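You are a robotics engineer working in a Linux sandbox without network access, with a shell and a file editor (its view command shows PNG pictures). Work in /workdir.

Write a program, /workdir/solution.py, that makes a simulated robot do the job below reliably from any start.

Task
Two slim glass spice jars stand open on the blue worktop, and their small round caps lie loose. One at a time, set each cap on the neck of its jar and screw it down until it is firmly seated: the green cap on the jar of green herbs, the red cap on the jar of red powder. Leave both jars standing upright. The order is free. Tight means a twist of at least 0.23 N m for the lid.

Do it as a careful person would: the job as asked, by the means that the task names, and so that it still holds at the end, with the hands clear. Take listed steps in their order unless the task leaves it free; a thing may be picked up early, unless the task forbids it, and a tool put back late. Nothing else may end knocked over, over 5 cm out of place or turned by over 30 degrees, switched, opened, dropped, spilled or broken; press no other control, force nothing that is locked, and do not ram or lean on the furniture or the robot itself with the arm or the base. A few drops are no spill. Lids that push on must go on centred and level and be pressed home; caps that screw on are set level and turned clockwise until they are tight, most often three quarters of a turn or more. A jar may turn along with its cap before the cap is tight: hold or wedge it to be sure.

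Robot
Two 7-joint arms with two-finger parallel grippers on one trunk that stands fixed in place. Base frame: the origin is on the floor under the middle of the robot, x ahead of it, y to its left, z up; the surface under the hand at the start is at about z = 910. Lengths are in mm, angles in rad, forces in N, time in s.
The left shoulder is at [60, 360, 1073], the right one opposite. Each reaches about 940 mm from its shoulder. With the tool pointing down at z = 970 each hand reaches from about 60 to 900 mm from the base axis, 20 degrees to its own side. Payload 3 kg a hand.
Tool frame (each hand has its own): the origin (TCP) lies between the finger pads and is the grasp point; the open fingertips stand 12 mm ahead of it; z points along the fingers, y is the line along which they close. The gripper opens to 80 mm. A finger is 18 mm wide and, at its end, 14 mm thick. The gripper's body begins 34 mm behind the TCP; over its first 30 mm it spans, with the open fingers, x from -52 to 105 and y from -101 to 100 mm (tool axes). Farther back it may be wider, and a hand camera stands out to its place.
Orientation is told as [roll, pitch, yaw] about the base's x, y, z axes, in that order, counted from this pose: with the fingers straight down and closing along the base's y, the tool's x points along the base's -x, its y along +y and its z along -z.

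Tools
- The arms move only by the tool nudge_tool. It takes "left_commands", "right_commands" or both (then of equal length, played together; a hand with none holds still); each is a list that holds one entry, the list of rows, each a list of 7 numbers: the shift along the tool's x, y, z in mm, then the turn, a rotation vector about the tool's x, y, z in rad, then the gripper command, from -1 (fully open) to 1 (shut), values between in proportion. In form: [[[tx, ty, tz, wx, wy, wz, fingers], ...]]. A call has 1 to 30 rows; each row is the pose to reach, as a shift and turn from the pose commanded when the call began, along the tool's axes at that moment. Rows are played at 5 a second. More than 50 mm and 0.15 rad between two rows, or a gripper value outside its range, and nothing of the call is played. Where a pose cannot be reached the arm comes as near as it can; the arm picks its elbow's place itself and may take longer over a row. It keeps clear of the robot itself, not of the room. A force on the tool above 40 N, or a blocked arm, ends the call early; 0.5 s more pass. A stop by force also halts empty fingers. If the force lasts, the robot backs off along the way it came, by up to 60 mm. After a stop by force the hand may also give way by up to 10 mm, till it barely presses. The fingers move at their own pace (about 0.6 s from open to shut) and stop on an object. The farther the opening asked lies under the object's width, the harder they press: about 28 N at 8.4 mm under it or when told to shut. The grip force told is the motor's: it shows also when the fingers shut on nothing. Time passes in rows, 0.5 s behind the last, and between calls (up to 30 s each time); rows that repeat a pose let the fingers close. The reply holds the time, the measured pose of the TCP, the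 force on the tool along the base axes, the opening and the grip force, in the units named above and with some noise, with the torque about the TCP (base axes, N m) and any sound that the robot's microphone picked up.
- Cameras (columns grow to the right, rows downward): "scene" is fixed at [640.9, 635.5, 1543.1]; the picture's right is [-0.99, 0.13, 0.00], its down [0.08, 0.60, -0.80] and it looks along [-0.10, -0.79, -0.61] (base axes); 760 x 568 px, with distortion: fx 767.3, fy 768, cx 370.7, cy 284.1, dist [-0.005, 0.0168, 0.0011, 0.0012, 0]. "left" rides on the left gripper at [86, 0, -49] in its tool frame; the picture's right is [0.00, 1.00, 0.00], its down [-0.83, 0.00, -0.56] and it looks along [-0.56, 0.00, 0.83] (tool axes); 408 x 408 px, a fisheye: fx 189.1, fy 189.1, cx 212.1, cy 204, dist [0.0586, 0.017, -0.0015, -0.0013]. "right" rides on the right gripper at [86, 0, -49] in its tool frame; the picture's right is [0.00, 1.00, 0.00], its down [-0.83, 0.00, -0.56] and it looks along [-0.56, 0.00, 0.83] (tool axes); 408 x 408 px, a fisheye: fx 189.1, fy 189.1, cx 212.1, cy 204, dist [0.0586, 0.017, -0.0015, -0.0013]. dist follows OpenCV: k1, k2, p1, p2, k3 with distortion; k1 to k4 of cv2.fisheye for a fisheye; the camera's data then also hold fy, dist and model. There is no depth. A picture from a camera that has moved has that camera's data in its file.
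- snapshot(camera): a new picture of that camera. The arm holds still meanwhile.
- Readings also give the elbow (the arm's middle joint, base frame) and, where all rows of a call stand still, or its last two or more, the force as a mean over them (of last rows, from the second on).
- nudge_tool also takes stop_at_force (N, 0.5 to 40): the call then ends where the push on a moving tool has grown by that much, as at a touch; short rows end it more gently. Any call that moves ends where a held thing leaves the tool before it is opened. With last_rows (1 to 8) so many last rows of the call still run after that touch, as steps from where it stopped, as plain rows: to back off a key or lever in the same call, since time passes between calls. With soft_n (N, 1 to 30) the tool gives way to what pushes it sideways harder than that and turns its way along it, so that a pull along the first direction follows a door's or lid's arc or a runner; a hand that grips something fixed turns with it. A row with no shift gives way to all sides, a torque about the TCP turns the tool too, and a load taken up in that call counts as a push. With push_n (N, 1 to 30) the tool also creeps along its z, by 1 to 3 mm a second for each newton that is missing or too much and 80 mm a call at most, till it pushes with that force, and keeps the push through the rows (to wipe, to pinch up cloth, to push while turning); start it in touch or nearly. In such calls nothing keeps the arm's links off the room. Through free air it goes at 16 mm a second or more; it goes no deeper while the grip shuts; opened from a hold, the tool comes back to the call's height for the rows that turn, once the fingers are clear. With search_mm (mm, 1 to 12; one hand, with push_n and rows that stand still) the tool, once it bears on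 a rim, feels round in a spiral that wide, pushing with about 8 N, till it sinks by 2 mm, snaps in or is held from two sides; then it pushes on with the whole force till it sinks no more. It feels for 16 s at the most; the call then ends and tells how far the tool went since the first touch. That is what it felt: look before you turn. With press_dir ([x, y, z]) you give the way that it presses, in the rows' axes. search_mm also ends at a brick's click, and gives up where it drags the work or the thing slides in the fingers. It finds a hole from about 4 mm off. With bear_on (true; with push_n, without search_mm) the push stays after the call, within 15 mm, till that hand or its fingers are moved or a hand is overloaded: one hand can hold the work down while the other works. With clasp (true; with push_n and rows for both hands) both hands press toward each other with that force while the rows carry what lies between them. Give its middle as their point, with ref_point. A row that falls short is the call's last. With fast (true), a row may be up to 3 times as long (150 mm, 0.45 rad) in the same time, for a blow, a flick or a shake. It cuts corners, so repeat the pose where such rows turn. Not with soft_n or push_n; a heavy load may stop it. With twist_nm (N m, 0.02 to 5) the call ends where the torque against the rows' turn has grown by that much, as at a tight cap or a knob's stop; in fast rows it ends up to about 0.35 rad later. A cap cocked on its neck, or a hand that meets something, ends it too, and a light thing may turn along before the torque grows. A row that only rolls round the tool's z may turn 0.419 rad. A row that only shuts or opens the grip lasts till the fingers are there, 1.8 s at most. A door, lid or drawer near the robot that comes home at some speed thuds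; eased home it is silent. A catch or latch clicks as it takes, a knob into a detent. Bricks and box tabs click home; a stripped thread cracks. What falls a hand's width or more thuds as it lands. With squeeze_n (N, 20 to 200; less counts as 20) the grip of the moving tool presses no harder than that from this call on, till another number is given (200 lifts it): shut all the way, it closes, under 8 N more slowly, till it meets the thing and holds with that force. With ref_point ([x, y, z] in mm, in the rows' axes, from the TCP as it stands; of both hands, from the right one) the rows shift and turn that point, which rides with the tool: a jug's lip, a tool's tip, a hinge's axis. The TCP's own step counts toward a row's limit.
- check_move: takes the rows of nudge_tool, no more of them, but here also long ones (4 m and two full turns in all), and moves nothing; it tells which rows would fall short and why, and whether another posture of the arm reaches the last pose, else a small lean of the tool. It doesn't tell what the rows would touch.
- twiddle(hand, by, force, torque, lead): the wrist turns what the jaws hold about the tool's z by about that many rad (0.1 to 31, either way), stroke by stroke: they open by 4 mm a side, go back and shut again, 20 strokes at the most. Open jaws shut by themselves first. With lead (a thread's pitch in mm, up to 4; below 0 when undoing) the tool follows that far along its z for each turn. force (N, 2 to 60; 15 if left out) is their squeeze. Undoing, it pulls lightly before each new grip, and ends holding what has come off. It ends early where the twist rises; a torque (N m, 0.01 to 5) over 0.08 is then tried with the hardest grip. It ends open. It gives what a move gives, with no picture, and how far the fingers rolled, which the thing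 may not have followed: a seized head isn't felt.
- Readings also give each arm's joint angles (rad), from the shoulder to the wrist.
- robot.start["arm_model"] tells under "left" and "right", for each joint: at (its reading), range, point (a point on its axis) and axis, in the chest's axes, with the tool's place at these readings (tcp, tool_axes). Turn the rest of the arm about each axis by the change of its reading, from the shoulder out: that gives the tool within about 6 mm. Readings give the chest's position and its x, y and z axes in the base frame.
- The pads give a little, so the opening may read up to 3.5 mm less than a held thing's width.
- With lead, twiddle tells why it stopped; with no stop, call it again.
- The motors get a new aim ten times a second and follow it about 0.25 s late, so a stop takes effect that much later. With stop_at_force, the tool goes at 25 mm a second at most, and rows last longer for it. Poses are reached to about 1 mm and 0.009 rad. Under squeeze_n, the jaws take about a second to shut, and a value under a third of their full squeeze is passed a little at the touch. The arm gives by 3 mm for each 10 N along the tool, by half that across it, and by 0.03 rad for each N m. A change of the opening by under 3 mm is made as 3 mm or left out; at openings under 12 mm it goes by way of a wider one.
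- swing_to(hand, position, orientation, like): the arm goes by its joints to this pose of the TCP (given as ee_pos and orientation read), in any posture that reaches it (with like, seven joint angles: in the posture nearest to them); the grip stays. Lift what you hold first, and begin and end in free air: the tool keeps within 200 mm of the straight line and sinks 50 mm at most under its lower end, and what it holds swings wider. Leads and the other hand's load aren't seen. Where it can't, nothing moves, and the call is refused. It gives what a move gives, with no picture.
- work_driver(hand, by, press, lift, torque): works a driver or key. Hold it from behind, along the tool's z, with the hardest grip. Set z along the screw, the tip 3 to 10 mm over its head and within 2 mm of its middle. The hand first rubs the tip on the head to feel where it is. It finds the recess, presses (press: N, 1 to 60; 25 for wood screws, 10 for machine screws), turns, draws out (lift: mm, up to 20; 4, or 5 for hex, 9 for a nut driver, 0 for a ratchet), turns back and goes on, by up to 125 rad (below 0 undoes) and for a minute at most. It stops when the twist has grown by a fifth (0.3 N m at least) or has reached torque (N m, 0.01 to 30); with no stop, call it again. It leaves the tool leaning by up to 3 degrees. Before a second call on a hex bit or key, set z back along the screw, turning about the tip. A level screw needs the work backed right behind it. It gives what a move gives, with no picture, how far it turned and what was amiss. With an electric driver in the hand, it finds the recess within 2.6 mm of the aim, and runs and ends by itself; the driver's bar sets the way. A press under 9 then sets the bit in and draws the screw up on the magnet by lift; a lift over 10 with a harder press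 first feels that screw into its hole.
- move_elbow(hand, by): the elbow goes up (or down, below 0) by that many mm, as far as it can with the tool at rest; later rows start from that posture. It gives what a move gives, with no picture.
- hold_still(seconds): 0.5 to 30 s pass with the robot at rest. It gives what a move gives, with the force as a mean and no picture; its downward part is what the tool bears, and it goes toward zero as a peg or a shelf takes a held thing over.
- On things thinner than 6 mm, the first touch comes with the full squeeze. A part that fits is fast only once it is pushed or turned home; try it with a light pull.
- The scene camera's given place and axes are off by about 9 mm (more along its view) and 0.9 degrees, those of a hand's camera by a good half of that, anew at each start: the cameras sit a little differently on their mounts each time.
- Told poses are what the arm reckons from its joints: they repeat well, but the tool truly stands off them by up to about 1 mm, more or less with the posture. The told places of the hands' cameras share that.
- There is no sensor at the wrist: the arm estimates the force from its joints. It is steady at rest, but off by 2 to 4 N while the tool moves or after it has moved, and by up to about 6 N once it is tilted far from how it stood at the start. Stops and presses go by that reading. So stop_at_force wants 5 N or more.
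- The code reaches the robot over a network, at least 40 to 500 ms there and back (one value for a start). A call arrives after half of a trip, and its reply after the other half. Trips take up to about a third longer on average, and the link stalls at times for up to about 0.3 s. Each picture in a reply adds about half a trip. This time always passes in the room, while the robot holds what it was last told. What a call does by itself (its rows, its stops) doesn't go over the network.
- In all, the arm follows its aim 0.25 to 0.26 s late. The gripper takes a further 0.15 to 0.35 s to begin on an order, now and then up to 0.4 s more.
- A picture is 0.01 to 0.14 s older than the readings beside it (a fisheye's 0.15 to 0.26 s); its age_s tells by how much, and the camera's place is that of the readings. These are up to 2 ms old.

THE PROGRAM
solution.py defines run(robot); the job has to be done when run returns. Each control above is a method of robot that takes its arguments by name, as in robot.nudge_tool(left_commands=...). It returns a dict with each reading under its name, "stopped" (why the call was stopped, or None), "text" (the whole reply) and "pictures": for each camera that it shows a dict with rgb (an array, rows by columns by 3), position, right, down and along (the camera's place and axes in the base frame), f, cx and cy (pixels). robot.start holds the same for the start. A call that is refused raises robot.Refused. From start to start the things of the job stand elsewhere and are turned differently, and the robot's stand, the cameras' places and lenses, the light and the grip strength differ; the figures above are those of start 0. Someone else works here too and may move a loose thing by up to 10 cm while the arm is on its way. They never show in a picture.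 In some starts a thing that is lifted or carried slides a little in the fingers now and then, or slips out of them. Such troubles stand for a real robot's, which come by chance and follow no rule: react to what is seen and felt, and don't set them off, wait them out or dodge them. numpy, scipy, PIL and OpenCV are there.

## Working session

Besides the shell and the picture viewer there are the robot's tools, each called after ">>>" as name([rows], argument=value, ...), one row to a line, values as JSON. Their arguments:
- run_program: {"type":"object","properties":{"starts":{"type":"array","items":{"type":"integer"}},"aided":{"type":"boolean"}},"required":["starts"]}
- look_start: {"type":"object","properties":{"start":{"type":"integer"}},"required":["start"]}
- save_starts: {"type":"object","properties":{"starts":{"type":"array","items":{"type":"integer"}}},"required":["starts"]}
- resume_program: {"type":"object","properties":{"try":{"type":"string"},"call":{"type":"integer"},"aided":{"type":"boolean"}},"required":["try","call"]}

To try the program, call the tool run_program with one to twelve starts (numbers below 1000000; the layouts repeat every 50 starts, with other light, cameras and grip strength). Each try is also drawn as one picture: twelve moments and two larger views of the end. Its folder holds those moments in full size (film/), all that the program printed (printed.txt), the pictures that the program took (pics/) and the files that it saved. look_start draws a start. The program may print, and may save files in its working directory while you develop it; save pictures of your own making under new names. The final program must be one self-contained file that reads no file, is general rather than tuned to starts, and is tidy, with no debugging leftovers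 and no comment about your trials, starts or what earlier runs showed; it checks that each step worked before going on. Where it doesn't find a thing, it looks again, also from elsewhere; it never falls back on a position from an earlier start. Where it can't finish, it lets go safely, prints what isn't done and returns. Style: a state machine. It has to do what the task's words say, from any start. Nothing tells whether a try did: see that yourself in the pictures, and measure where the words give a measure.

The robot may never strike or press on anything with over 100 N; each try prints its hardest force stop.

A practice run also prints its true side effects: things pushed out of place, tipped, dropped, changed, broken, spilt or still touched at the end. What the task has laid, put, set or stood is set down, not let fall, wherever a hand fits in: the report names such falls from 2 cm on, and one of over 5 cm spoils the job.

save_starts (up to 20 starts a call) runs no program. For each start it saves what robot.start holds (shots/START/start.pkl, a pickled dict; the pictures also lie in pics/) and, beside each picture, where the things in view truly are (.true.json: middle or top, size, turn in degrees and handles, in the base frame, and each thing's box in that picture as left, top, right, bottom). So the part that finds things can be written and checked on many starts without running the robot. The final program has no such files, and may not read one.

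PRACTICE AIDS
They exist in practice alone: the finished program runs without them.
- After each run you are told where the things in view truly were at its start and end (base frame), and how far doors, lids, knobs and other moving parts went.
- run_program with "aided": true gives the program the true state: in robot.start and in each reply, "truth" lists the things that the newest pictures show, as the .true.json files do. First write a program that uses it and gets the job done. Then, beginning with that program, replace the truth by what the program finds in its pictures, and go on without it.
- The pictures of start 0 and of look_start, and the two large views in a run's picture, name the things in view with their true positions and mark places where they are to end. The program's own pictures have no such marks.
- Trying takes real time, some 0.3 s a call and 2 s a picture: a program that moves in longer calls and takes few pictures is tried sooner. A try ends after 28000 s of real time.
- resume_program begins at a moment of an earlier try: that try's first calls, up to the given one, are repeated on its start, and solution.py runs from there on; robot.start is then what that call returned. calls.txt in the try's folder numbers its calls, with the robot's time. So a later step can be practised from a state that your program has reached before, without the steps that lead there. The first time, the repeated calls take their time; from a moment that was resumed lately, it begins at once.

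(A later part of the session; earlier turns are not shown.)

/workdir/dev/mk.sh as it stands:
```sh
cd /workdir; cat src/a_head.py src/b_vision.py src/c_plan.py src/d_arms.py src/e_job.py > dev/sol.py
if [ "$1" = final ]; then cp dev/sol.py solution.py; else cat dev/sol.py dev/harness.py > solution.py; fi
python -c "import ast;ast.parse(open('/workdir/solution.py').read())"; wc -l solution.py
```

>>> run_program(starts=[231,209,213,232,302,305,311,317,318,323,329,331])

```text
start 231: the program ran to its end; ended at 581 s after 354 calls; force stops 0; side effects: none; picture: runs/047_start231/film.png
truly, at the start (base frame, mm): spice jar middle [777.0, 3.0, 960.0], turned -116.0 degrees; spice jar middle [809.0, -84.0, 960.0], turned -106.0 degrees; lid middle [570.0, 74.0, 919.0], turned -90.0 degrees; lid middle [570.0, -126.0, 919.0], turned -90.0 degrees; cooker oven dial middle [498.0, 292.0, 857.0], turned to 0.0 degrees (shut 0.0, open 260.0); cooker front right knob middle [498.0, 423.0, 857.0], turned to 180.0 degrees (shut 180.0, open 0.0); cooker-side drawer middle [655.0, 30.0, 771.0], slid to 0.0 (shut 0.0, open 380.0)
truly, at the end (base frame, mm): spice jar middle [775.0, 5.0, 960.0], turned -128.0 degrees; spice jar middle [809.0, -83.0, 960.0], turned -117.0 degrees; cooker front right knob middle [498.0, 423.0, 857.0], turned to 180.0 degrees (shut 180.0, open 0.0); cooker back right knob middle [498.0, 554.0, 857.0], turned to 180.0 degrees (shut 180.0, open 0.0); cooker oven dial middle [498.0, 292.0, 857.0], turned to 0.0 degrees (shut 0.0, open 260.0); batter bowl middle [427.0, -761.0, 978.0], turned -66.0 degrees
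truly, parts that move: cooker oven dial turns from 0 (shut) to 260 (open) degrees: 0 at the start, 0 to 0 on the way, 0 at the end; cooker front right knob turns from 180 (shut) to 0 (open) degrees: 180 at the start, 180 to 180 on the way, 180 at the end; cooker-side drawer slides from 0 (shut) to 380 (open) mm: 0 at the start, 0 to 0 on the way, 0 at the end; cooker back right knob turns from 180 (shut) to 0 (open) degrees: 180 at the start, 180 to 180 on the way, 180 at the end; corner drawer slides from 0 (shut) to 380 (open) mm: 0 at the start, 0 to 0 on the way, 0 at the end
shift: the red jar has slid in the fingers
shift: the red jar has slid in the fingers
Both caps are on tight.

start 209: the program ran to its end; ended at 423 s after 251 calls; force stops 0; side effects: none; picture: runs/047_start209/film.png
truly, at the start (base frame, mm): spice jar middle [754.0, -1.0, 960.0], turned -175.0 degrees; spice jar middle [687.0, -29.0, 960.0], turned -95.0 degrees; lid middle [520.0, 133.0, 919.0], turned -90.0 degrees; lid middle [520.0, -67.0, 919.0], turned -90.0 degrees; cooker oven dial middle [448.0, 342.0, 857.0], turned to 0.0 degrees (shut 0.0, open 260.0); red canister lid middle [950.0, -387.0, 1065.0], turned -90.0 degrees; cooker front right knob middle [448.0, 473.0, 857.0], turned to 180.0 degrees (shut 180.0, open 0.0); corner drawer middle [605.0, -285.0, 770.0], slid to 0.0 (shut 0.0, open 380.0); red canister middle [950.0, -387.0, 990.0], turned -90.0 degrees
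truly, at the end (base frame, mm): spice jar middle [743.0, 17.0, 960.0], turned 178.0 degrees; spice jar middle [687.0, -28.0, 960.0], turned -105.0 degrees; cooker front right knob middle [448.0, 473.0, 857.0], turned to 180.0 degrees (shut 180.0, open 0.0); batter bowl middle [377.0, -711.0, 978.0], turned -66.0 degrees; cooker oven dial middle [448.0, 342.0, 857.0], turned to 0.0 degrees (shut 0.0, open 260.0)
truly, parts that move: cooker oven dial turns from 0 (shut) to 260 (open) degrees: 0 at the start, 0 to 0 on the way, 0 at the end; cooker front right knob turns from 180 (shut) to 0 (open) degrees: 180 at the start, 180 to 180 on the way, 180 at the end; corner drawer slides from 0 (shut) to 380 (open) mm: 0 at the start, 0 to 0 on the way, 0 at the end; cooker-side drawer slides from 0 (shut) to 380 (open) mm: 0 at the start, 0 to 0 on the way, 0 at the end; cooker back right knob turns from 180 (shut) to 0 (open) degrees: 180 at the start, 180 to 180 on the way, 180 at the end
Both caps are on tight.

start 213: the program ran to its end; ended at 485 s after 305 calls; force stops 0; side effects: none; picture: runs/047_start213/film.png
truly, at the start (base frame, mm): spice jar middle [623.0, -105.0, 960.0], turned 52.0 degrees; spice jar middle [686.0, -216.0, 960.0], turned -152.0 degrees; lid middle [620.0, -243.0, 919.0], turned -90.0 degrees; lid middle [620.0, -43.0, 919.0], turned -90.0 degrees
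truly, at the end (base frame, mm): spice jar middle [641.0, -135.0, 960.0], turned 51.0 degrees; spice jar middle [685.0, -217.0, 960.0], turned -154.0 degrees; batter bowl middle [477.0, -710.0, 978.0], turned -66.0 degrees; cooker front right knob middle [548.0, 473.0, 857.0], turned to 180.0 degrees (shut 180.0, open 0.0); cooker oven dial middle [548.0, 342.0, 857.0], turned to 0.0 degrees (shut 0.0, open 260.0); baking sheet middle [151.0, -699.0, 915.0], turned -90.0 degrees; cooker back right knob middle [548.0, 604.0, 857.0], turned to 180.0 degrees (shut 180.0, open 0.0)
truly, parts that move: cooker oven dial turns from 0 (shut) to 260 (open) degrees: 0 at the start, 0 to 0 on the way, 0 at the end; cooker-side drawer slides from 0 (shut) to 380 (open) mm: 0 at the start, 0 to 0 on the way, 0 at the end; cooker front right knob turns from 180 (shut) to 0 (open) degrees: 180 at the start, 180 to 180 on the way, 180 at the end; cooker back right knob turns from 180 (shut) to 0 (open) degrees: 180 at the start, 180 to 180 on the way, 180 at the end; corner drawer slides from 0 (shut) to 380 (open) mm: 0 at the start, 0 to 0 on the way, 0 at the end
shift: the red jar has slid in the fingers
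Both caps are on tight.

start 232: the program ran to its end; ended at 620 s after 341 calls; force stops 0; side effects: none; picture: runs/047_start232/film.png
truly, at the start (base frame, mm): spice jar middle [761.0, -48.0, 960.0], turned 30.0 degrees; spice jar middle [726.0, -286.0, 960.0], turned -121.0 degrees; lid middle [612.0, -230.0, 919.0], turned -90.0 degrees; lid middle [612.0, -30.0, 919.0], turned -90.0 degrees; cooker oven dial middle [498.0, 292.0, 857.0], turned to 0.0 degrees (shut 0.0, open 260.0); corner drawer middle [655.0, -335.0, 770.0], slid to 0.0 (shut 0.0, open 380.0); cooker front right knob middle [498.0, 423.0, 857.0], turned to 180.0 degrees (shut 180.0, open 0.0)
truly, at the end (base frame, mm): spice jar middle [762.0, -48.0, 960.0], turned 33.0 degrees; spice jar middle [725.0, -289.0, 960.0], turned -134.0 degrees; cooker front right knob middle [498.0, 423.0, 857.0], turned to 180.0 degrees (shut 180.0, open 0.0); cooker back right knob middle [498.0, 554.0, 857.0], turned to 180.0 degrees (shut 180.0, open 0.0); cooker oven dial middle [498.0, 292.0, 857.0], turned to 0.0 degrees (shut 0.0, open 260.0); batter bowl middle [427.0, -761.0, 978.0], turned -66.0 degrees
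truly, parts that move: cooker oven dial turns from 0 (shut) to 260 (open) degrees: 0 at the start, 0 to 0 on the way, 0 at the end; corner drawer slides from 0 (shut) to 380 (open) mm: 0 at the start, 0 to 0 on the way, 0 at the end; cooker front right knob turns from 180 (shut) to 0 (open) degrees: 180 at the start, 180 to 180 on the way, 180 at the end; cooker-side drawer slides from 0 (shut) to 380 (open) mm: 0 at the start, 0 to 0 on the way, 0 at the end; cooker back right knob turns from 180 (shut) to 0 (open) degrees: 180 at the start, 180 to 180 on the way, 180 at the end
shift: the red jar has slid in the fingers
shift: the red jar has slid in the fingers
Both caps are on tight.

start 302: the program ran to its end; ended at 778 s after 443 calls; force stops 0; side effects: none; picture: runs/047_start302/film.png
truly, at the start (base frame, mm): spice jar middle [703.0, -282.0, 960.0], turned 54.0 degrees; spice jar middle [855.0, -414.0, 960.0], turned -2.0 degrees; lid middle [620.0, -106.0, 919.0], turned -90.0 degrees; lid middle [620.0, -306.0, 919.0], turned -90.0 degrees; cooker oven dial middle [548.0, 292.0, 857.0], turned to 0.0 degrees (shut 0.0, open 260.0); cooker-side drawer middle [705.0, 30.0, 771.0], slid to 0.0 (shut 0.0, open 380.0)
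truly, at the end (base frame, mm): spice jar middle [701.0, -286.0, 960.0], turned 53.0 degrees; spice jar middle [872.0, -405.0, 960.0], turned -4.0 degrees; cooker front right knob middle [548.0, 423.0, 857.0], turned to 180.0 degrees (shut 180.0, open 0.0); cooker back right knob middle [548.0, 555.0, 857.0], turned to 180.0 degrees (shut 180.0, open 0.0); batter bowl middle [477.0, -760.0, 978.0], turned -66.0 degrees; cooker oven dial middle [548.0, 292.0, 857.0], turned to 0.0 degrees (shut 0.0, open 260.0); lid middle [701.0, -286.0, 1004.0], turned -2.0 degrees
truly, parts that move: cooker oven dial turns from 0 (shut) to 260 (open) degrees: 0 at the start, 0 to 0 on the way, 0 at the end; cooker-side drawer slides from 0 (shut) to 380 (open) mm: 0 at the start, 0 to 0 on the way, 0 at the end; cooker front right knob turns from 180 (shut) to 0 (open) degrees: 180 at the start, 180 to 180 on the way, 180 at the end; cooker back right knob turns from 180 (shut) to 0 (open) degrees: 180 at the start, 180 to 180 on the way, 180 at the end; corner drawer slides from 0 (shut) to 380 (open) mm: 0 at the start, 0 to 0 on the way, 0 at the end
shift: the red jar has slid in the fingers
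shift: the red jar has slid in the fingers
shift: the red jar has slid in the fingers
shift: the red jar has slid in the fingers
Both caps are on tight.

start 305: the program ran to its end; ended at 649 s after 346 calls; force stops 0; side effects: none; picture: runs/047_start305/film.png
truly, at the start (base frame, mm): spice jar middle [728.0, 166.0, 960.0], turned -166.0 degrees; spice jar middle [766.0, 71.0, 960.0], turned 0.0 degrees; lid middle [570.0, -11.0, 919.0], turned -90.0 degrees; lid middle [570.0, 189.0, 919.0], turned -90.0 degrees; corner drawer middle [655.0, -285.0, 770.0], slid to 0.0 (shut 0.0, open 380.0); cooker oven dial middle [498.0, 342.0, 857.0], turned to 0.0 degrees (shut 0.0, open 260.0); red canister lid middle [1000.0, -331.0, 1065.0], turned -90.0 degrees; cooker front right knob middle [498.0, 473.0, 857.0], turned to 180.0 degrees (shut 180.0, open 0.0); red canister middle [1000.0, -331.0, 990.0], turned -90.0 degrees
truly, at the end (base frame, mm): spice jar middle [696.0, 183.0, 960.0], turned -168.0 degrees; spice jar middle [765.0, 70.0, 960.0], turned -3.0 degrees; batter bowl middle [427.0, -711.0, 978.0], turned -66.0 degrees; cooker front right knob middle [498.0, 473.0, 857.0], turned to 180.0 degrees (shut 180.0, open 0.0); cooker oven dial middle [498.0, 342.0, 857.0], turned to 0.0 degrees (shut 0.0, open 260.0); cooker back right knob middle [498.0, 604.0, 857.0], turned to 180.0 degrees (shut 180.0, open 0.0)
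truly, parts that move: corner drawer slides from 0 (shut) to 380 (open) mm: 0 at the start, 0 to 0 on the way, 0 at the end; cooker oven dial turns from 0 (shut) to 260 (open) degrees: 0 at the start, 0 to 0 on the way, 0 at the end; cooker front right knob turns from 180 (shut) to 0 (open) degrees: 180 at the start, 180 to 180 on the way, 180 at the end; cooker-side drawer slides from 0 (shut) to 380 (open) mm: 0 at the start, 0 to 0 on the way, 0 at the end; cooker back right knob turns from 180 (shut) to 0 (open) degrees: 180 at the start, 180 to 180 on the way, 180 at the end
shift: the red jar has slid in the fingers
shift: the red jar has slid in the fingers
shift: the red jar has slid in the fingers
Both caps are on tight.

start 311: the program ran to its end; ended at 484 s after 287 calls; force stops 0; side effects: none; picture: runs/047_start311/film.png
truly, at the start (base frame, mm): spice jar middle [798.0, 11.0, 960.0], turned -121.0 degrees; spice jar middle [617.0, -240.0, 960.0], turned -135.0 degrees; lid middle [520.0, 157.0, 919.0], turned -90.0 degrees; lid middle [520.0, -43.0, 919.0], turned -90.0 degrees; cooker oven dial middle [448.0, 342.0, 857.0], turned to 0.0 degrees (shut 0.0, open 260.0); red canister lid middle [950.0, -363.0, 1065.0], turned -90.0 degrees; red canister middle [950.0, -363.0, 990.0], turned -90.0 degrees; corner drawer middle [605.0, -285.0, 770.0], slid to 0.0 (shut 0.0, open 380.0); cooker-side drawer middle [606.0, 80.0, 771.0], slid to 0.0 (shut 0.0, open 380.0); cooker front right knob middle [448.0, 473.0, 857.0], turned to 180.0 degrees (shut 180.0, open 0.0)
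truly, at the end (base frame, mm): spice jar middle [795.0, 14.0, 960.0], turned -122.0 degrees; spice jar middle [616.0, -241.0, 960.0], turned -137.0 degrees; cooker front right knob middle [448.0, 473.0, 857.0], turned to 180.0 degrees (shut 180.0, open 0.0); batter bowl middle [377.0, -711.0, 978.0], turned -66.0 degrees; cooker oven dial middle [448.0, 342.0, 857.0], turned to 0.0 degrees (shut 0.0, open 260.0); lid middle [616.0, -241.0, 1004.0], turned -2.0 degrees
truly, parts that move: cooker oven dial turns from 0 (shut) to 260 (open) degrees: 0 at the start, 0 to 0 on the way, 0 at the end; corner drawer slides from 0 (shut) to 380 (open) mm: 0 at the start, 0 to 0 on the way, 0 at the end; cooker-side drawer slides from 0 (shut) to 380 (open) mm: 0 at the start, 0 to 0 on the way, 0 at the end; cooker front right knob turns from 180 (shut) to 0 (open) degrees: 180 at the start, 180 to 180 on the way, 180 at the end; cooker back right knob turns from 180 (shut) to 0 (open) degrees: 180 at the start, 180 to 180 on the way, 180 at the end
shift: the green jar has slid in the fingers
shift: the green jar has slid in the fingers
Both caps are on tight.

start 317: the program ran to its end; ended at 506 s after 271 calls; force stops 0; side effects: none; picture: runs/047_start317/film.png
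truly, at the start (base frame, mm): spice jar middle [748.0, 134.0, 960.0], turned -150.0 degrees; spice jar middle [764.0, 11.0, 960.0], turned 144.0 degrees; lid middle [620.0, -3.0, 919.0], turned -90.0 degrees; lid middle [620.0, 197.0, 919.0], turned -90.0 degrees; cooker oven dial middle [548.0, 342.0, 857.0], turned to 0.0 degrees (shut 0.0, open 260.0); cooker front right knob middle [548.0, 473.0, 857.0], turned to 180.0 degrees (shut 180.0, open 0.0); corner drawer middle [705.0, -285.0, 770.0], slid to 0.0 (shut 0.0, open 380.0)
truly, at the end (base frame, mm): spice jar middle [746.0, 133.0, 960.0], turned -152.0 degrees; spice jar middle [764.0, 10.0, 960.0], turned 135.0 degrees; batter bowl middle [477.0, -711.0, 978.0], turned -66.0 degrees; cooker front right knob middle [548.0, 473.0, 857.0], turned to 180.0 degrees (shut 180.0, open 0.0); cooker oven dial middle [548.0, 342.0, 857.0], turned to 0.0 degrees (shut 0.0, open 260.0); baking sheet middle [150.0, -699.0, 915.0], turned -90.0 degrees; cooker back right knob middle [548.0, 604.0, 857.0], turned to 180.0 degrees (shut 180.0, open 0.0)
truly, parts that move: cooker oven dial turns from 0 (shut) to 260 (open) degrees: 0 at the start, 0 to 0 on the way, 0 at the end; cooker front right knob turns from 180 (shut) to 0 (open) degrees: 180 at the start, 180 to 180 on the way, 180 at the end; corner drawer slides from 0 (shut) to 380 (open) mm: 0 at the start, 0 to 0 on the way, 0 at the end; cooker-side drawer slides from 0 (shut) to 380 (open) mm: 0 at the start, 0 to 0 on the way, 0 at the end; cooker back right knob turns from 180 (shut) to 0 (open) degrees: 180 at the start, 180 to 180 on the way, 180 at the end
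Both caps are on tight.

start 318: the program ran to its end; ended at 522 s after 323 calls; force stops 0; side effects: none; picture: runs/047_start318/film.png
truly, at the start (base frame, mm): spice jar middle [725.0, -141.0, 960.0], turned 64.0 degrees; spice jar middle [662.0, -326.0, 960.0], turned 143.0 degrees; lid middle [561.0, -230.0, 919.0], turned -90.0 degrees; lid middle [561.0, -30.0, 919.0], turned -90.0 degrees; cooker oven dial middle [548.0, 292.0, 857.0], turned to 0.0 degrees (shut 0.0, open 260.0); batter bowl middle [477.0, -761.0, 978.0], turned -66.0 degrees
truly, at the end (base frame, mm): spice jar middle [694.0, -122.0, 960.0], turned 54.0 degrees; spice jar middle [661.0, -326.0, 960.0], turned 135.0 degrees; lid middle [661.0, -326.0, 1005.0], turned -12.0 degrees; cooker front right knob middle [548.0, 423.0, 857.0], turned to 180.0 degrees (shut 180.0, open 0.0); cooker back right knob middle [548.0, 554.0, 857.0], turned to 180.0 degrees (shut 180.0, open 0.0); batter bowl middle [477.0, -761.0, 978.0], turned -66.0 degrees; cooker oven dial middle [548.0, 292.0, 857.0], turned to 0.0 degrees (shut 0.0, open 260.0)
truly, parts that move: cooker oven dial turns from 0 (shut) to 260 (open) degrees: 0 at the start, 0 to 0 on the way, 0 at the end; cooker-side drawer slides from 0 (shut) to 380 (open) mm: 0 at the start, 0 to 0 on the way, 0 at the end; cooker front right knob turns from 180 (shut) to 0 (open) degrees: 180 at the start, 180 to 180 on the way, 180 at the end; corner drawer slides from 0 (shut) to 380 (open) mm: 0 at the start, 0 to 0 on the way, 0 at the end; cooker back right knob turns from 180 (shut) to 0 (open) degrees: 180 at the start, 180 to 180 on the way, 180 at the end
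shift: the red jar has slid in the fingers
shift: the red jar has slid in the fingers
Both caps are on tight.

start 323: the program ran to its end; ended at 410 s after 248 calls; force stops 0; side effects: none; picture: runs/047_start323/film.png
truly, at the start (base frame, mm): spice jar middle [561.0, -84.0, 960.0], turned 39.0 degrees; spice jar middle [777.0, -262.0, 960.0], turned -109.0 degrees; lid middle [601.0, 20.0, 919.0], turned -90.0 degrees; lid middle [601.0, -180.0, 919.0], turned -90.0 degrees; cooker oven dial middle [498.0, 342.0, 857.0], turned to 0.0 degrees (shut 0.0, open 260.0)
truly, at the end (base frame, mm): spice jar middle [561.0, -84.0, 960.0], turned 38.0 degrees; spice jar middle [778.0, -261.0, 960.0], turned -110.0 degrees; batter bowl middle [427.0, -711.0, 978.0], turned -66.0 degrees; cooker front right knob middle [498.0, 473.0, 857.0], turned to 180.0 degrees (shut 180.0, open 0.0); cooker oven dial middle [498.0, 342.0, 857.0], turned to 0.0 degrees (shut 0.0, open 260.0); cooker back right knob middle [498.0, 604.0, 857.0], turned to 180.0 degrees (shut 180.0, open 0.0)
truly, parts that move: cooker oven dial turns from 0 (shut) to 260 (open) degrees: 0 at the start, 0 to 0 on the way, 0 at the end; cooker-side drawer slides from 0 (shut) to 380 (open) mm: 0 at the start, 0 to 0 on the way, 0 at the end; cooker front right knob turns from 180 (shut) to 0 (open) degrees: 180 at the start, 180 to 180 on the way, 180 at the end; cooker back right knob turns from 180 (shut) to 0 (open) degrees: 180 at the start, 180 to 180 on the way, 180 at the end; corner drawer slides from 0 (shut) to 380 (open) mm: 0 at the start, 0 to 0 on the way, 0 at the end
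Both caps are on tight.

start 329: the program ran to its end; ended at 402 s after 225 calls; force stops 0; side effects: none; picture: runs/047_start329/film.png
truly, at the start (base frame, mm): spice jar middle [720.0, -97.0, 960.0], turned 171.0 degrees; spice jar middle [663.0, -291.0, 960.0], turned 122.0 degrees; lid middle [466.0, -230.0, 919.0], turned -90.0 degrees; lid middle [466.0, -30.0, 919.0], turned -90.0 degrees
truly, at the end (base frame, mm): spice jar middle [702.0, -67.0, 960.0], turned 163.0 degrees; spice jar middle [665.0, -292.0, 960.0], turned 119.0 degrees; cooker front right knob middle [498.0, 423.0, 857.0], turned to 180.0 degrees (shut 180.0, open 0.0); cooker back right knob middle [498.0, 554.0, 857.0], turned to 180.0 degrees (shut 180.0, open 0.0); cooker oven dial middle [498.0, 292.0, 857.0], turned to 0.0 degrees (shut 0.0, open 260.0); lid middle [665.0, -292.0, 1004.0], turned -3.0 degrees; batter bowl middle [427.0, -760.0, 978.0], turned -66.0 degrees
truly, parts that move: cooker oven dial turns from 0 (shut) to 260 (open) degrees: 0 at the start, 0 to 0 on the way, 0 at the end; cooker-side drawer slides from 0 (shut) to 380 (open) mm: 0 at the start, 0 to 0 on the way, 0 at the end; cooker front right knob turns from 180 (shut) to 0 (open) degrees: 180 at the start, 180 to 180 on the way, 180 at the end; cooker back right knob turns from 180 (shut) to 0 (open) degrees: 180 at the start, 180 to 180 on the way, 180 at the end; corner drawer slides from 0 (shut) to 380 (open) mm: 0 at the start, 0 to 0 on the way, 0 at the end
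Both caps are on tight.

start 331: the program ran to its end; ended at 638 s after 394 calls; force stops 0; side effects: none; picture: runs/047_start331/film.png
truly, at the start (base frame, mm): spice jar middle [777.0, 3.0, 960.0], turned -116.0 degrees; spice jar middle [809.0, -84.0, 960.0], turned -106.0 degrees; lid middle [570.0, -126.0, 919.0], turned -90.0 degrees; lid middle [570.0, 74.0, 919.0], turned -90.0 degrees; cooker oven dial middle [498.0, 292.0, 857.0], turned to 0.0 degrees (shut 0.0, open 260.0); corner drawer middle [655.0, -335.0, 770.0], slid to 0.0 (shut 0.0, open 380.0); cooker front right knob middle [498.0, 423.0, 857.0], turned to 180.0 degrees (shut 180.0, open 0.0)
truly, at the end (base frame, mm): spice jar middle [776.0, 3.0, 960.0], turned -119.0 degrees; spice jar middle [807.0, -86.0, 960.0], turned -118.0 degrees; cooker front right knob middle [498.0, 423.0, 857.0], turned to 180.0 degrees (shut 180.0, open 0.0); cooker back right knob middle [498.0, 554.0, 857.0], turned to 180.0 degrees (shut 180.0, open 0.0); cooker oven dial middle [498.0, 292.0, 857.0], turned to 0.0 degrees (shut 0.0, open 260.0); batter bowl middle [427.0, -761.0, 978.0], turned -66.0 degrees
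truly, parts that move: cooker oven dial turns from 0 (shut) to 260 (open) degrees: 0 at the start, 0 to 0 on the way, 0 at the end; corner drawer slides from 0 (shut) to 380 (open) mm: 0 at the start, 0 to 0 on the way, 0 at the end; cooker front right knob turns from 180 (shut) to 0 (open) degrees: 180 at the start, 180 to 180 on the way, 180 at the end; cooker-side drawer slides from 0 (shut) to 380 (open) mm: 0 at the start, 0 to 0 on the way, 0 at the end; cooker back right knob turns from 180 (shut) to 0 (open) degrees: 180 at the start, 180 to 180 on the way, 180 at the end
shift: the red jar has slid in the fingers
shift: the red jar has slid in the fingers
shift: the red jar has slid in the fingers
Both caps are on tight.
```

```bash
cd /workdir; ls; ls dev | head -80; cp -r src dev/src_v6; sh dev/mk.sh final; wc -l solution.py; grep -n -i "pickle\|open(\|harness\|truth" solution.py
```

```text
dev
pics
runs
shots
solution.py
src
start0
al.py
bad.pkl
c2.py
c3.py
caps.pkl
carries.pkl
col.py
cr.py
cr2.py
data.py
ds
ds.py
dsl.py
e1.py
e10.py
e2.py
e3.py
e4.py
e5.py
e6.py
e7.py
e8.py
e9.py
ed.py
exp_head.py
fe.py
ff.py
geo.py
harness.py
holds.py
k1.py
k2.py
kin.py
lg.py
lib0.py
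list.py
m_left0.png
m_right0.png
m_scene0.png
m_scene1.png
mk.sh
mont.py
mounts.py
p1.py
pres.py
prof.py
q1.py
q10.py
q2.py
q3.py
q4.py
q5.py
q6.py
q7.py
q8.py
q9.py
show.py
show2.py
sm.py
sol.py
src_v1
src_v2
src_v3
src_v4
src_v5
t_edge.py
t_fault.py
t_flip.py
t_rel.py
taps.py
u1.py
u10.py
u11.py
u12.py
u13.py
u14.py
u15.py
u16.py
u17.py
u18.py
1336 solution.py
1336 solution.py
```

```bash
cd /workdir; cat src/a_head.py src/b_vision.py
```

```text
"""Screws the green and the red cap onto their spice jars.

The hand cameras find the jars and caps and are calibrated on them as they go.
A jar or cap that stands badly is first shifted, and a cap that doesn't lie on
its open end is righted. One hand sets the cap on the neck; then one hand holds
the jar while the other turns the cap till tight. Shifted jars are put back.
Lengths are in mm, angles in rad, forces in N, torques in N m.
"""
import copy
from collections import namedtuple
from functools import reduce
from itertools import islice, permutations

import cv2
import numpy as np
from scipy.optimize import least_squares
from scipy.spatial.transform import Rotation

UP = np.array([0.0, 0.0, 1.0])
TABLE = 910.0
COLOURS = ("green", "red")
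Thing = namedtuple("Thing", "kind colour")
JARS = [Thing("jar", colour) for colour in COLOURS]
RADIUS = {"jar": 21.5, "cap": 19.5}
HEIGHT = {"jar": 107.0, "cap": 18.0}
RIM = TABLE + 100.0


def heading(angle):
    """The level unit vector, or vectors, at this azimuth."""
    return np.stack([np.cos(angle), np.sin(angle), np.zeros_like(angle)], -1)


def azimuth(v):
    return np.arctan2(v[..., 1], v[..., 0])


def point(xy, z):
    """The point, or points, at height z over xy."""
    xy = np.asarray(xy, float)[..., :2]
    return np.concatenate([xy, np.full(xy.shape[:-1] + (1,), z)], -1)


def length(v):
    return np.linalg.norm(v, axis=-1)


def unit(v):
    return v / np.maximum(length(v), 1e-9)[..., None]


def ramp(value, low, high):
    return np.clip((value - low) / (high - low), 0.0, 1.0)


def circle(axis):
    """Unit vectors all round an axis."""
    return turned(np.arange(16)[:, None] * np.pi / 8 * axis) @ unit(np.cross(axis, [1.0, 2.0, 3.0]))


def turned(vector):
    return Rotation.from_rotvec(vector).as_matrix()


# --------------------------------------------------------------------- seeing

GRID_STEP = 5.0
GRID_X = np.arange(250.0, 1101.0, GRID_STEP)
GRID_Y = np.arange(-750.0, 501.0, GRID_STEP)
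GRID = np.stack(np.meshgrid(GRID_X, GRID_Y, indexing="ij"), -1)
# What shows of a thing against the worktop: side radius, end radius, lowest and highest z.
BODY = {"jar": (21.8, 20.0, TABLE + 5.0, TABLE + 60.0), "cap": (19.4, 19.2, TABLE + 0.5, TABLE + 17.5)}
FILL = TABLE + 62.0
WORKTOP_HUES = np.array([-0.25, 0.33])  # ln(red / green) and ln(blue / green); the white balance is set by them
PATCH = np.stack(np.meshgrid(*[np.arange(-44.0, 45.0)] * 2), -1)
MOVED = 40.0    # a thing found this far from where it was left has been moved by someone else, and has a new home
LEAST_SCORE = {"jar": 0.35, "cap": 0.55}

# A thing's place as one picture shows it, with the spreads across and along the line of sight.
Fit = namedtuple("Fit", "place across along clean")
Sighting = namedtuple("Sighting", "mount tcp axes ray z place across along")


class Mount:
    """Where a hand camera sits on its hand: as told, plus a correction."""

    def __init__(self, picture, axes):
        self.told_place = np.array([86.0, 0.0, -48.6])
        self.told_axes = axes.T @ np.column_stack([picture[k] for k in ("right", "down", "along")])
        self.error = np.zeros(6)

    def camera(self, tcp, axes, error=None):
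        error = self.error if error is None else error
        return (tcp + axes @ (self.told_place + error[:3]),
                axes @ turned(error[3:]) @ self.told_axes)


class View:
    """A hand camera's picture, sorted into colours, with the pose of the hand."""

    def __init__(self, picture, mount, tcp, axes, opening):
        self.mount, self.tcp, self.axes = mount, tcp, axes
        self.focal = np.array([picture["f"], picture["fy"]])
        self.middle = np.array([picture["cx"], picture["cy"]])
        self.dist = picture["dist"]
        self.rgb = np.asarray(picture["rgb"], np.float32)
        red, green, blue = np.log(cv2.GaussianBlur(self.rgb, (0, 0), 0.7) + 3.0).transpose(2, 0, 1)
        self.open = self._unhidden(opening)
        hues = np.stack([red - green, blue - green], -1)
        bluish = hues[(blue - red > 0.2) & (blue - green > 0.08) & (self.open > 0)]
        cast = np.median(bluish, 0) - WORKTOP_HUES if len(bluish) > 3000 else 0.0
        warm, cold = (hues - np.clip(cast, -0.15, 0.15)).astype(np.float32).transpose(2, 0, 1)
        reddish = ramp(warm, 0.30, 0.48)
        greenish = ramp(-warm - cold, 0.14, 0.30) * ramp(-cold, 0.03, 0.15)
        vivid = ramp(-warm, 0.25, 0.42)
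        self.tint = {Thing("jar", "red"): reddish,
                     Thing("cap", "red"): ramp(warm, 0.35, 0.70),
                     Thing("jar", "green"): greenish,
                     Thing("cap", "green"): greenish * vivid}
        self.blue = ramp(cold - warm, 0.25, 0.45) * ramp(cold, 0.05, 0.18)

    @property
    def origin(self):
        return self.mount.camera(self.tcp, self.axes)[0]

    def pixels(self, points):
        origin, axes = self.mount.camera(self.tcp, self.axes)
        local = (points - origin) @ axes
        off = np.maximum(length(local[..., :2]), 1e-9)
        angle = np.minimum(np.arctan2(off, local[..., 2]), 1.5)
        bent = angle * (1 + sum(k * angle ** (2 * i + 2) for i, k in enumerate(self.dist)))
        return self.middle + self.focal * local[..., :2] * (bent / off)[..., None]

    def sample(self, points, *images):
        """The values of the images where these points of the room show."""
        uv = self.pixels(points).astype(np.float32)
        table = uv.reshape(uv.shape[0], -1, 2)
        return [cv2.remap(image, table, None, cv2.INTER_LINEAR).reshape(uv.shape[:-1] + image.shape[2:])
                for image in images]

    def _unhidden(self, opening):
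        """1 where the picture shows the room, 0 on the hand and outside the lens."""
        mask = np.zeros(self.rgb.shape[:2], np.uint8)
        cv2.circle(mask, tuple(int(v) for v in self.middle), int(1.2 * self.focal[0]), 1, -1)

        def corners(tool_points):
            return self.pixels(self.tcp + np.array(tool_points) @ self.axes.T).astype(np.int32)

        edge = corners([[22.0, y, -33.0] for y in np.linspace(-130, 130, 27)])
        below = [[edge[-1, 0], 2 * mask.shape[0]], [edge[0, 0], 2 * mask.shape[0]]]
        cv2.fillPoly(mask, [np.vstack([edge, below]).astype(np.int32)], 0)
        for side in (-1, 1):
            finger = [[x, side * (opening / 2 + y), z] for x in (-14, 14)
                      for y, z in ((-3, 15), (17, 15), (-3, -8), (33, -34), (6, -34))]
            cv2.fillConvexPoly(mask, cv2.convexHull(corners(finger)), 0)
        mask = cv2.erode(mask, np.ones((5, 5), np.uint8), borderValue=0)
        return mask.astype(np.float32)

    def likeness(self, thing, places):
        """How much it looks as if the thing stood at each place, and how well that is seen."""
        away = unit(point(places - self.origin[:2], 0.0))
        side = np.cross(UP, away)

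        def mean(z, offsets, *images):
            points = np.stack([point(places, z) + a * away + s * side for a, s in offsets], -2)
            return [v.mean(-1) for v in self.sample(points, *images)]

        tint = self.tint[thing]
        z = FILL if thing.kind == "jar" else TABLE + 14.0
        core, seen = mean(z, [(0, 0), (9, 0), (-9, 0), (0, 10), (0, -10)], tint, self.open)
        flanks = [mean(z, [(-8, s), (8, s)], tint)[0] for s in (-32, 32)]
        if thing.kind == "jar":
            body = np.mean([mean(TABLE + h, [(0, -7), (0, 7)], self.blue)[0] for h in (6, 22, 38)], 0)
            against = np.maximum.reduce(flanks + [body - 0.25])
        else:
            behind = mean(z + 14.0, [(30, -8), (30, 8)], tint)[0]
            before = mean(TABLE, [(-34, -8), (-34, 8)], tint)[0]
            against = np.maximum.reduce(flanks + [behind, before])
        return core * (1 - against), ramp(seen, 0.7, 1.0)

    def crown(self, colour, place):
        """How much of the cap's colour, and how much bare worktop, shows at the top of the jar at this place."""
        away = point(place - self.origin[:2], 0.0)
        slant = length(away) / (self.origin[2] - RIM)
        fan = heading(azimuth(away) + np.array([-0.7, 0.0, 0.7]))
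        end_and_side = np.stack([point(place, RIM + 2.0) + 8.0 * fan, point(place, RIM - 1.0) - 19.0 * fan])
        tint, blue, seen = self.sample(end_and_side, self.tint[Thing("cap", colour)], self.blue, self.open)
        # Seen from too steep above, the jar's contents show in those places.
        weight = seen.min(1) * (slant > np.array([0.6, 1.2]))
        weight *= min(1.0, 250.0 / length(point(place, RIM) - self.origin)) ** 2
        return np.max(weight * tint.mean(1)), weight[0] * blue[0].mean()

    def cover(self, cap, place, axis):
        """Where near a place a cap with this axis best covers its colour, and the area that it then covers."""
        middle = point(place, TABLE + 19.5 - 10.5 * axis[2])
        plane = circle(unit(middle - self.origin))[[0, 4]]
        tint, seen = self.sample(middle + PATCH @ plane, self.tint[cap], self.open)
        rims = np.vstack([19.0 * circle(axis) + end * axis for end in (-8.5, 8.5)]) @ plane.T
        shape = np.zeros((49, 49), np.float32)
        cv2.fillConvexPoly(shape, cv2.convexHull(np.rint(rims + 24.0).astype(np.int32)), 1.0)
        _, area, _, corner = cv2.minMaxLoc(cv2.matchTemplate((2 * tint - 1) * seen, shape, cv2.TM_CCORR))
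        ray = middle + (np.array(corner) - 20.0) @ plane - self.origin
        return np.append((self.origin + ray * (middle[2] - self.origin[2]) / ray[2])[:2], area)

    def hollow(self, colour, end, axis):
        """Whether this end of a cap is the open one, which shows much darker than its rim."""
        rings = np.array([10.0, 13.0, 16.5, 17.5, 18.5, 19.5])[:, None, None] * circle(axis)
        light = self.sample(end + rings, self.rgb)[0][..., ("red", "green").index(colour)] + 3.0
        return np.median(light[:2].mean(0) / light[2:].max(0)) < 0.62

    def bare(self, thing, place):
        """Whether the worktop shows where the thing should stand."""
        centre = point(place, TABLE + min(HEIGHT[thing.kind] / 2, 30.0))
        blue, seen = self.sample((centre + 7.0 * heading(np.arange(6.0)))[None], self.blue, self.open)
        near = length(centre - self.origin) < 450.0
        steep = length(place - self.origin[:2]) < 0.4 * (self.origin[2] - TABLE) and thing.kind == "jar"
        return near and not steep and seen.min() > 0.9 and blue.mean() > 0.85

    def has_slid(self, later, pads):
        """Whether the side of the jar that the pads hold here shows differently in a later view of this hand."""
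        side = RADIUS["jar"] * heading(azimuth(self.origin - pads) + np.linspace(-0.9, 0.9, 25))
        face = point(pads, TABLE) + side + np.arange(0.0, pads[2] - TABLE - 12.0)[:, None, None] * UP
        before, after = (unit(np.diff(cv2.GaussianBlur(np.log(rgb + 10.0), (0, 0), 1.0), axis=0).ravel())
                         for rgb in self.sample(face, self.rgb, later.rgb))
        return before @ after < 0.5

    def outline(self, kind, centre):
        """Points on the outline of an upright jar or cap, with their outward normals."""
        radius, end_radius, low, high = BODY[kind]
        to_camera = self.origin[:2] - centre
        facing = azimuth(to_camera)
        half = np.arccos(min(1.0, radius / max(length(to_camera), 1e-6)))
        angles = np.linspace(-np.pi, np.pi, 36, endpoint=False)
        near, far = angles[np.abs(angles) < half], angles[np.abs(angles) >= half]
        arcs = [(near if self.origin[2] > low else far, low, -1.0)]
        if kind == "cap":
            arcs.append((far if self.origin[2] > high else near, high, 1.0))
        points, tangents, outward = [], [], []
        for arc, z, sign in arcs:
            radial = heading(facing + arc)
            points.append(point(centre, z) + end_radius * radial)
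            tangents.append(np.cross(UP, radial))
            outward.append(radial + sign * UP)
        if half > 0.3:
            for radial in heading(facing + np.array([-half, half])):
                heights = np.arange(low + 3.0, high - 2.0, 4.0)[:, None]
                points.append(point(centre, 0.0) + radius * radial + heights * UP)
                tangents.append(np.tile(UP, (len(heights), 1)))
                outward.append(np.tile(radial, (len(heights), 1)))
        points = np.vstack(points)
        normals = unit(np.cross(np.vstack(tangents), points - self.origin))
        return points, normals * np.sign(np.sum(normals * np.vstack(outward), -1))[:, None]

    def edges(self, thing, points, normals, reach):
        """How far out along each normal the thing's edge lies, and its worth: less where no worktop is behind a jar."""
        pixel = length(points - self.origin)[:, None] / self.focal[0]
        gap = 6
        count = int(np.ceil(2 * reach / pixel.mean())) + gap
        steps = 0.5 * pixel * np.arange(-count, count + 1)
        probes = points[:, None] + steps[..., None] * normals[:, None]
        rgb, tint, blue, seen = self.sample(probes, self.rgb, self.tint[thing], self.blue, self.open)
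        own = tint if thing.kind == "cap" else np.maximum(1 - blue, tint)
        inner, at, outer = slice(None, -2 * gap), slice(gap, -gap), slice(2 * gap, None)
        clear = np.maximum(own[:, inner] - own[:, outer], 0)
        vague = (clear.max(1) < 0.5) & (thing.kind == "jar")
        contrast = ramp(length(np.log((rgb[:, inner] + 3.0) / (rgb[:, outer] + 3.0))), 0.2, 0.6)
        clear = np.where(vague[:, None], contrast * own[:, inner], clear) * seen[:, inner] * seen[:, outer]
        change = unit(rgb[:, inner] - rgb[:, outer])
        slope = np.sum((rgb[:, gap - 2:-gap - 2] - rgb[:, gap + 2:-gap + 2]) * change, -1)
        strength = np.maximum(slope, 0) * clear
        rows = np.arange(len(points))
        best = strength.argmax(1)
        around = np.abs(np.arange(strength.shape[1]) - best[:, None]) <= 3
        weight = around * np.maximum(slope - 0.4 * slope[rows, best][:, None], 0) + 1e-9 * around
        return np.sum(weight * steps[:, at], 1) / weight.sum(1), (clear[rows, best] > 0.5) * np.where(vague, 0.35, 1.0)

    def fit(self, thing, place, reach):
        """The Fit of the thing's outline near a place, or None if it doesn't show there."""
        centre = np.array(place, float)
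        for search in (reach, reach / 2 + 1.5, 2.5):
            points, normals = self.outline(thing.kind, centre)
            if len(points) < 12:
                return None
            offset, worth = self.edges(thing, points, normals, search + 1.0)
            pixel = max(length(points - self.origin).mean() / self.focal[0], 0.8)
            terms = np.column_stack([normals[:, :2], np.ones(len(points))])
            weight, scale = worth, search
            for _ in range(8):
                normal = terms.T @ (weight[:, None] * terms) + np.diag([0.01, 0.01, 1.0])
                shift = np.linalg.solve(normal, terms.T @ (weight * offset))
                scale = max(0.6 * scale, 0.7 * pixel)
                weight = worth / (1 + ((offset - terms @ shift) / scale) ** 2) ** 2
            centre += shift[:2]
        away = unit(centre - self.origin[:2])
        matched = worth * (np.abs(offset - normals[:, :2] @ shift[:2]) < pixel + 1.5 * (worth == 1.0))
        foot = normals[:, :2] @ away <= np.quantile(normals[:, :2] @ away, 0.3)
        if min(np.mean(matched == 1.0), matched[foot].mean()) < 0.25 or length(centre - place) > 1.5 * reach:
            return None
        spread = np.linalg.inv(normal)[:2, :2] * (pixel * (1.2 if thing.kind == "cap" else 2.5)) ** 2
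        across = away[::-1] * [-1, 1]
        return Fit(centre, np.sqrt(across @ spread @ across + 0.25), np.sqrt(away @ spread @ away + 1.0),
                   weight.mean() > 0.35 and abs(shift[2]) < 1.0 + pixel)


class Scene:
    """What is known of the worktop and the things on it.

    homes: where each thing was first found. capped: the colours whose cap sits on its jar.
    on_edge: the axis of each cap that stands on its edge. blue: a chart of the bare worktop.
    """

    def __init__(self, mounts):
        self.mounts = list(mounts)
        self.places = []
        self.index = {}
        self.sightings = []
        self.homes = {}
        self.capped = set()
        self.on_edge = {}
        self.blue = np.zeros(GRID.shape[:2], np.float32)

    def __getitem__(self, thing):
        return self.places[self.index[thing]]

    def put(self, thing, place):
        """Notes a new place of a thing; older sightings still serve the calibration."""
        self.index[thing] = len(self.places)
        self.places.append(np.array(place[:2], float))

    def remove(self, thing):
        """Notes that a thing has been taken off the worktop, and returns its former place."""
        return self.places[self.index.pop(thing)]

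    def search(self, views, thing):
        """The free place on the worktop where the views agree best on the thing, and how well they do."""
        looks = [view.likeness(thing, GRID) for view in views]
        weights = [seen * np.minimum(1.0, 350.0 / length(point(GRID, TABLE) - view.origin)) ** 2
                   for view, (_, seen) in zip(views, looks)]
        score = sum(w * like for w, (like, _) in zip(weights, looks)) / (sum(weights) + 0.5)
        score *= ramp(cv2.blur(self.blue, (19, 19)), 0.15, 0.35)
        for known in self.index:
            score[length(GRID - self[known]) < 36.0] = 0.0
        score = cv2.GaussianBlur(score.astype(np.float32), (0, 0), 0.8)
        best = np.unravel_index(score.argmax(), score.shape)
        return GRID[best], float(score[best])

    def check_lie(self, views, cap):
        """Notes where a loose cap is and, if it stands on its edge, its axis."""
        axes = np.vstack([UP, heading(np.radians(np.arange(0.0, 180.0, 7.5)))])
        views = sorted(views, key=lambda view: length(point(self[cap], TABLE) - view.origin))[:4]
        covers = np.array([[view.cover(cap, self[cap], axis) for view in views] for axis in axes])
        best = np.argmax(covers[..., 2].sum(1) * (1.0 + 0.05 * axes[:, 2]))
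        self.put(cap, np.average(covers[best, :, :2], 0, np.maximum(covers[best, :, 2], 1.0) ** 2))
        self.on_edge.pop(cap, None)
        if best:
            self.on_edge[cap] = axes[best]

    def sight(self, view, thing, reach):
        """Adds a sighting if the thing's outline shows near its place."""
        found = view.fit(thing, self[thing], reach)
        if found is None or not found.clean:
            return False
        z = np.mean(BODY[thing.kind][2:])
        origin, axes = view.mount.camera(view.tcp, view.axes)
        ray = axes.T @ (point(found.place, z) - origin)
        self.sightings.append(
            Sighting(view.mount, view.tcp, view.axes, ray, z, self.index[thing], found.across, found.along))
        return True

    def adjust(self):
        """Fits the cameras' mounts and the things' places to all sightings."""
        if not self.sightings:
            return
        doubt = np.tile([4.0, 3.2, 5.5, 0.007, 0.007, 0.007], len(self.mounts))
        guess = np.ravel(self.places)
        mount, tcp, axes, ray, z, place, across, along = zip(*self.sightings)
        which = np.array([self.mounts.index(m) for m in mount])
        tcp, axes, ray, z, place = (np.array(v) for v in (tcp, axes, ray, z, place))

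        def misfit(x):
            errors = (x[:len(doubt)] * doubt).reshape(-1, 6)
            own = [m.camera(np.zeros(3), np.eye(3), e) for m, e in zip(self.mounts, errors)]
            origin = tcp + np.einsum("nij,nj->ni", axes, np.array([o for o, _ in own])[which])
            way = np.einsum("nij,njk,nk->ni", axes, np.array([a for _, a in own])[which], ray)
            hit = origin + way * ((z - origin[:, 2]) / way[:, 2])[:, None]
            miss = hit[:, :2] - x[len(doubt):].reshape(-1, 2)[place]
            away = unit(way[:, :2])
            off = np.concatenate([(miss[:, 1] * away[:, 0] - miss[:, 0] * away[:, 1]) / across,
                                  np.sum(miss * away, 1) / along])
            return np.concatenate([off / (1 + (off / 2) ** 2) ** 0.25, x[:len(doubt)],
                                   (x[len(doubt):] - guess) / 20.0])

        start = np.concatenate([np.concatenate([m.error for m in self.mounts]) / doubt, guess])
        x = least_squares(misfit, start, method="lm", xtol=1e-5, ftol=1e-5).x
        for m, error in zip(self.mounts, (x[:len(doubt)] * doubt).reshape(-1, 6)):
            m.error = error
        self.places = list(x[len(doubt):].reshape(-1, 2))

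    def measure(self, views, things):
        """Refines the things' places, and the calibration, from these views."""
        known = len(self.sightings)
        for reach in (9.0, 4.0):
            del self.sightings[known:]
            seen = {thing for view in views for thing in things if self.sight(view, thing, reach)}
            self.adjust()
        return seen

    def shows_cap(self, views, colour):
        """Whether the views show the cap on top of its jar."""
        cap, worktop = np.sum([view.crown(colour, self[Thing("jar", colour)]) for view in views], 0)
        return cap > worktop + 0.15

    def find(self, views, tight):
        """Charts the worktop and finds everything anew, but for the tight caps; returns what isn't found."""
        for view in views:
            blue, seen = view.sample(point(GRID, TABLE), view.blue, view.open)
            self.blue = np.maximum(self.blue, cv2.blur(blue * seen, (3, 3)))
        before = {thing: self[thing] for thing in self.index}
        self.index, self.on_edge = {}, {}
        for thing in [Thing("cap", colour) for colour in COLOURS if colour not in tight] + JARS:
            place, score = self.search(views, thing)
            if score > LEAST_SCORE[thing.kind]:
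                self.put(thing, place)
                if thing.kind == "cap":
                    self.check_lie(views, thing)
        found = self.measure(views, [thing for thing in self.index if thing not in self.on_edge]) | set(self.on_edge)
        self.index = {thing: number for thing, number in self.index.items() if thing in found}
        for thing in found:
            if thing not in self.homes or length(self[thing] - before.get(thing, self[thing])) > MOVED:
                self.homes[thing] = self[thing]
        not_loose = [colour for colour in COLOURS if Thing("cap", colour) not in found]
        self.capped = {colour for colour in not_loose
                       if colour in tight or Thing("jar", colour) in found and self.shows_cap(views, colour)}
        return ([jar for jar in JARS if jar not in found]
                + [Thing("cap", colour) for colour in not_loose if colour not in self.capped])
```

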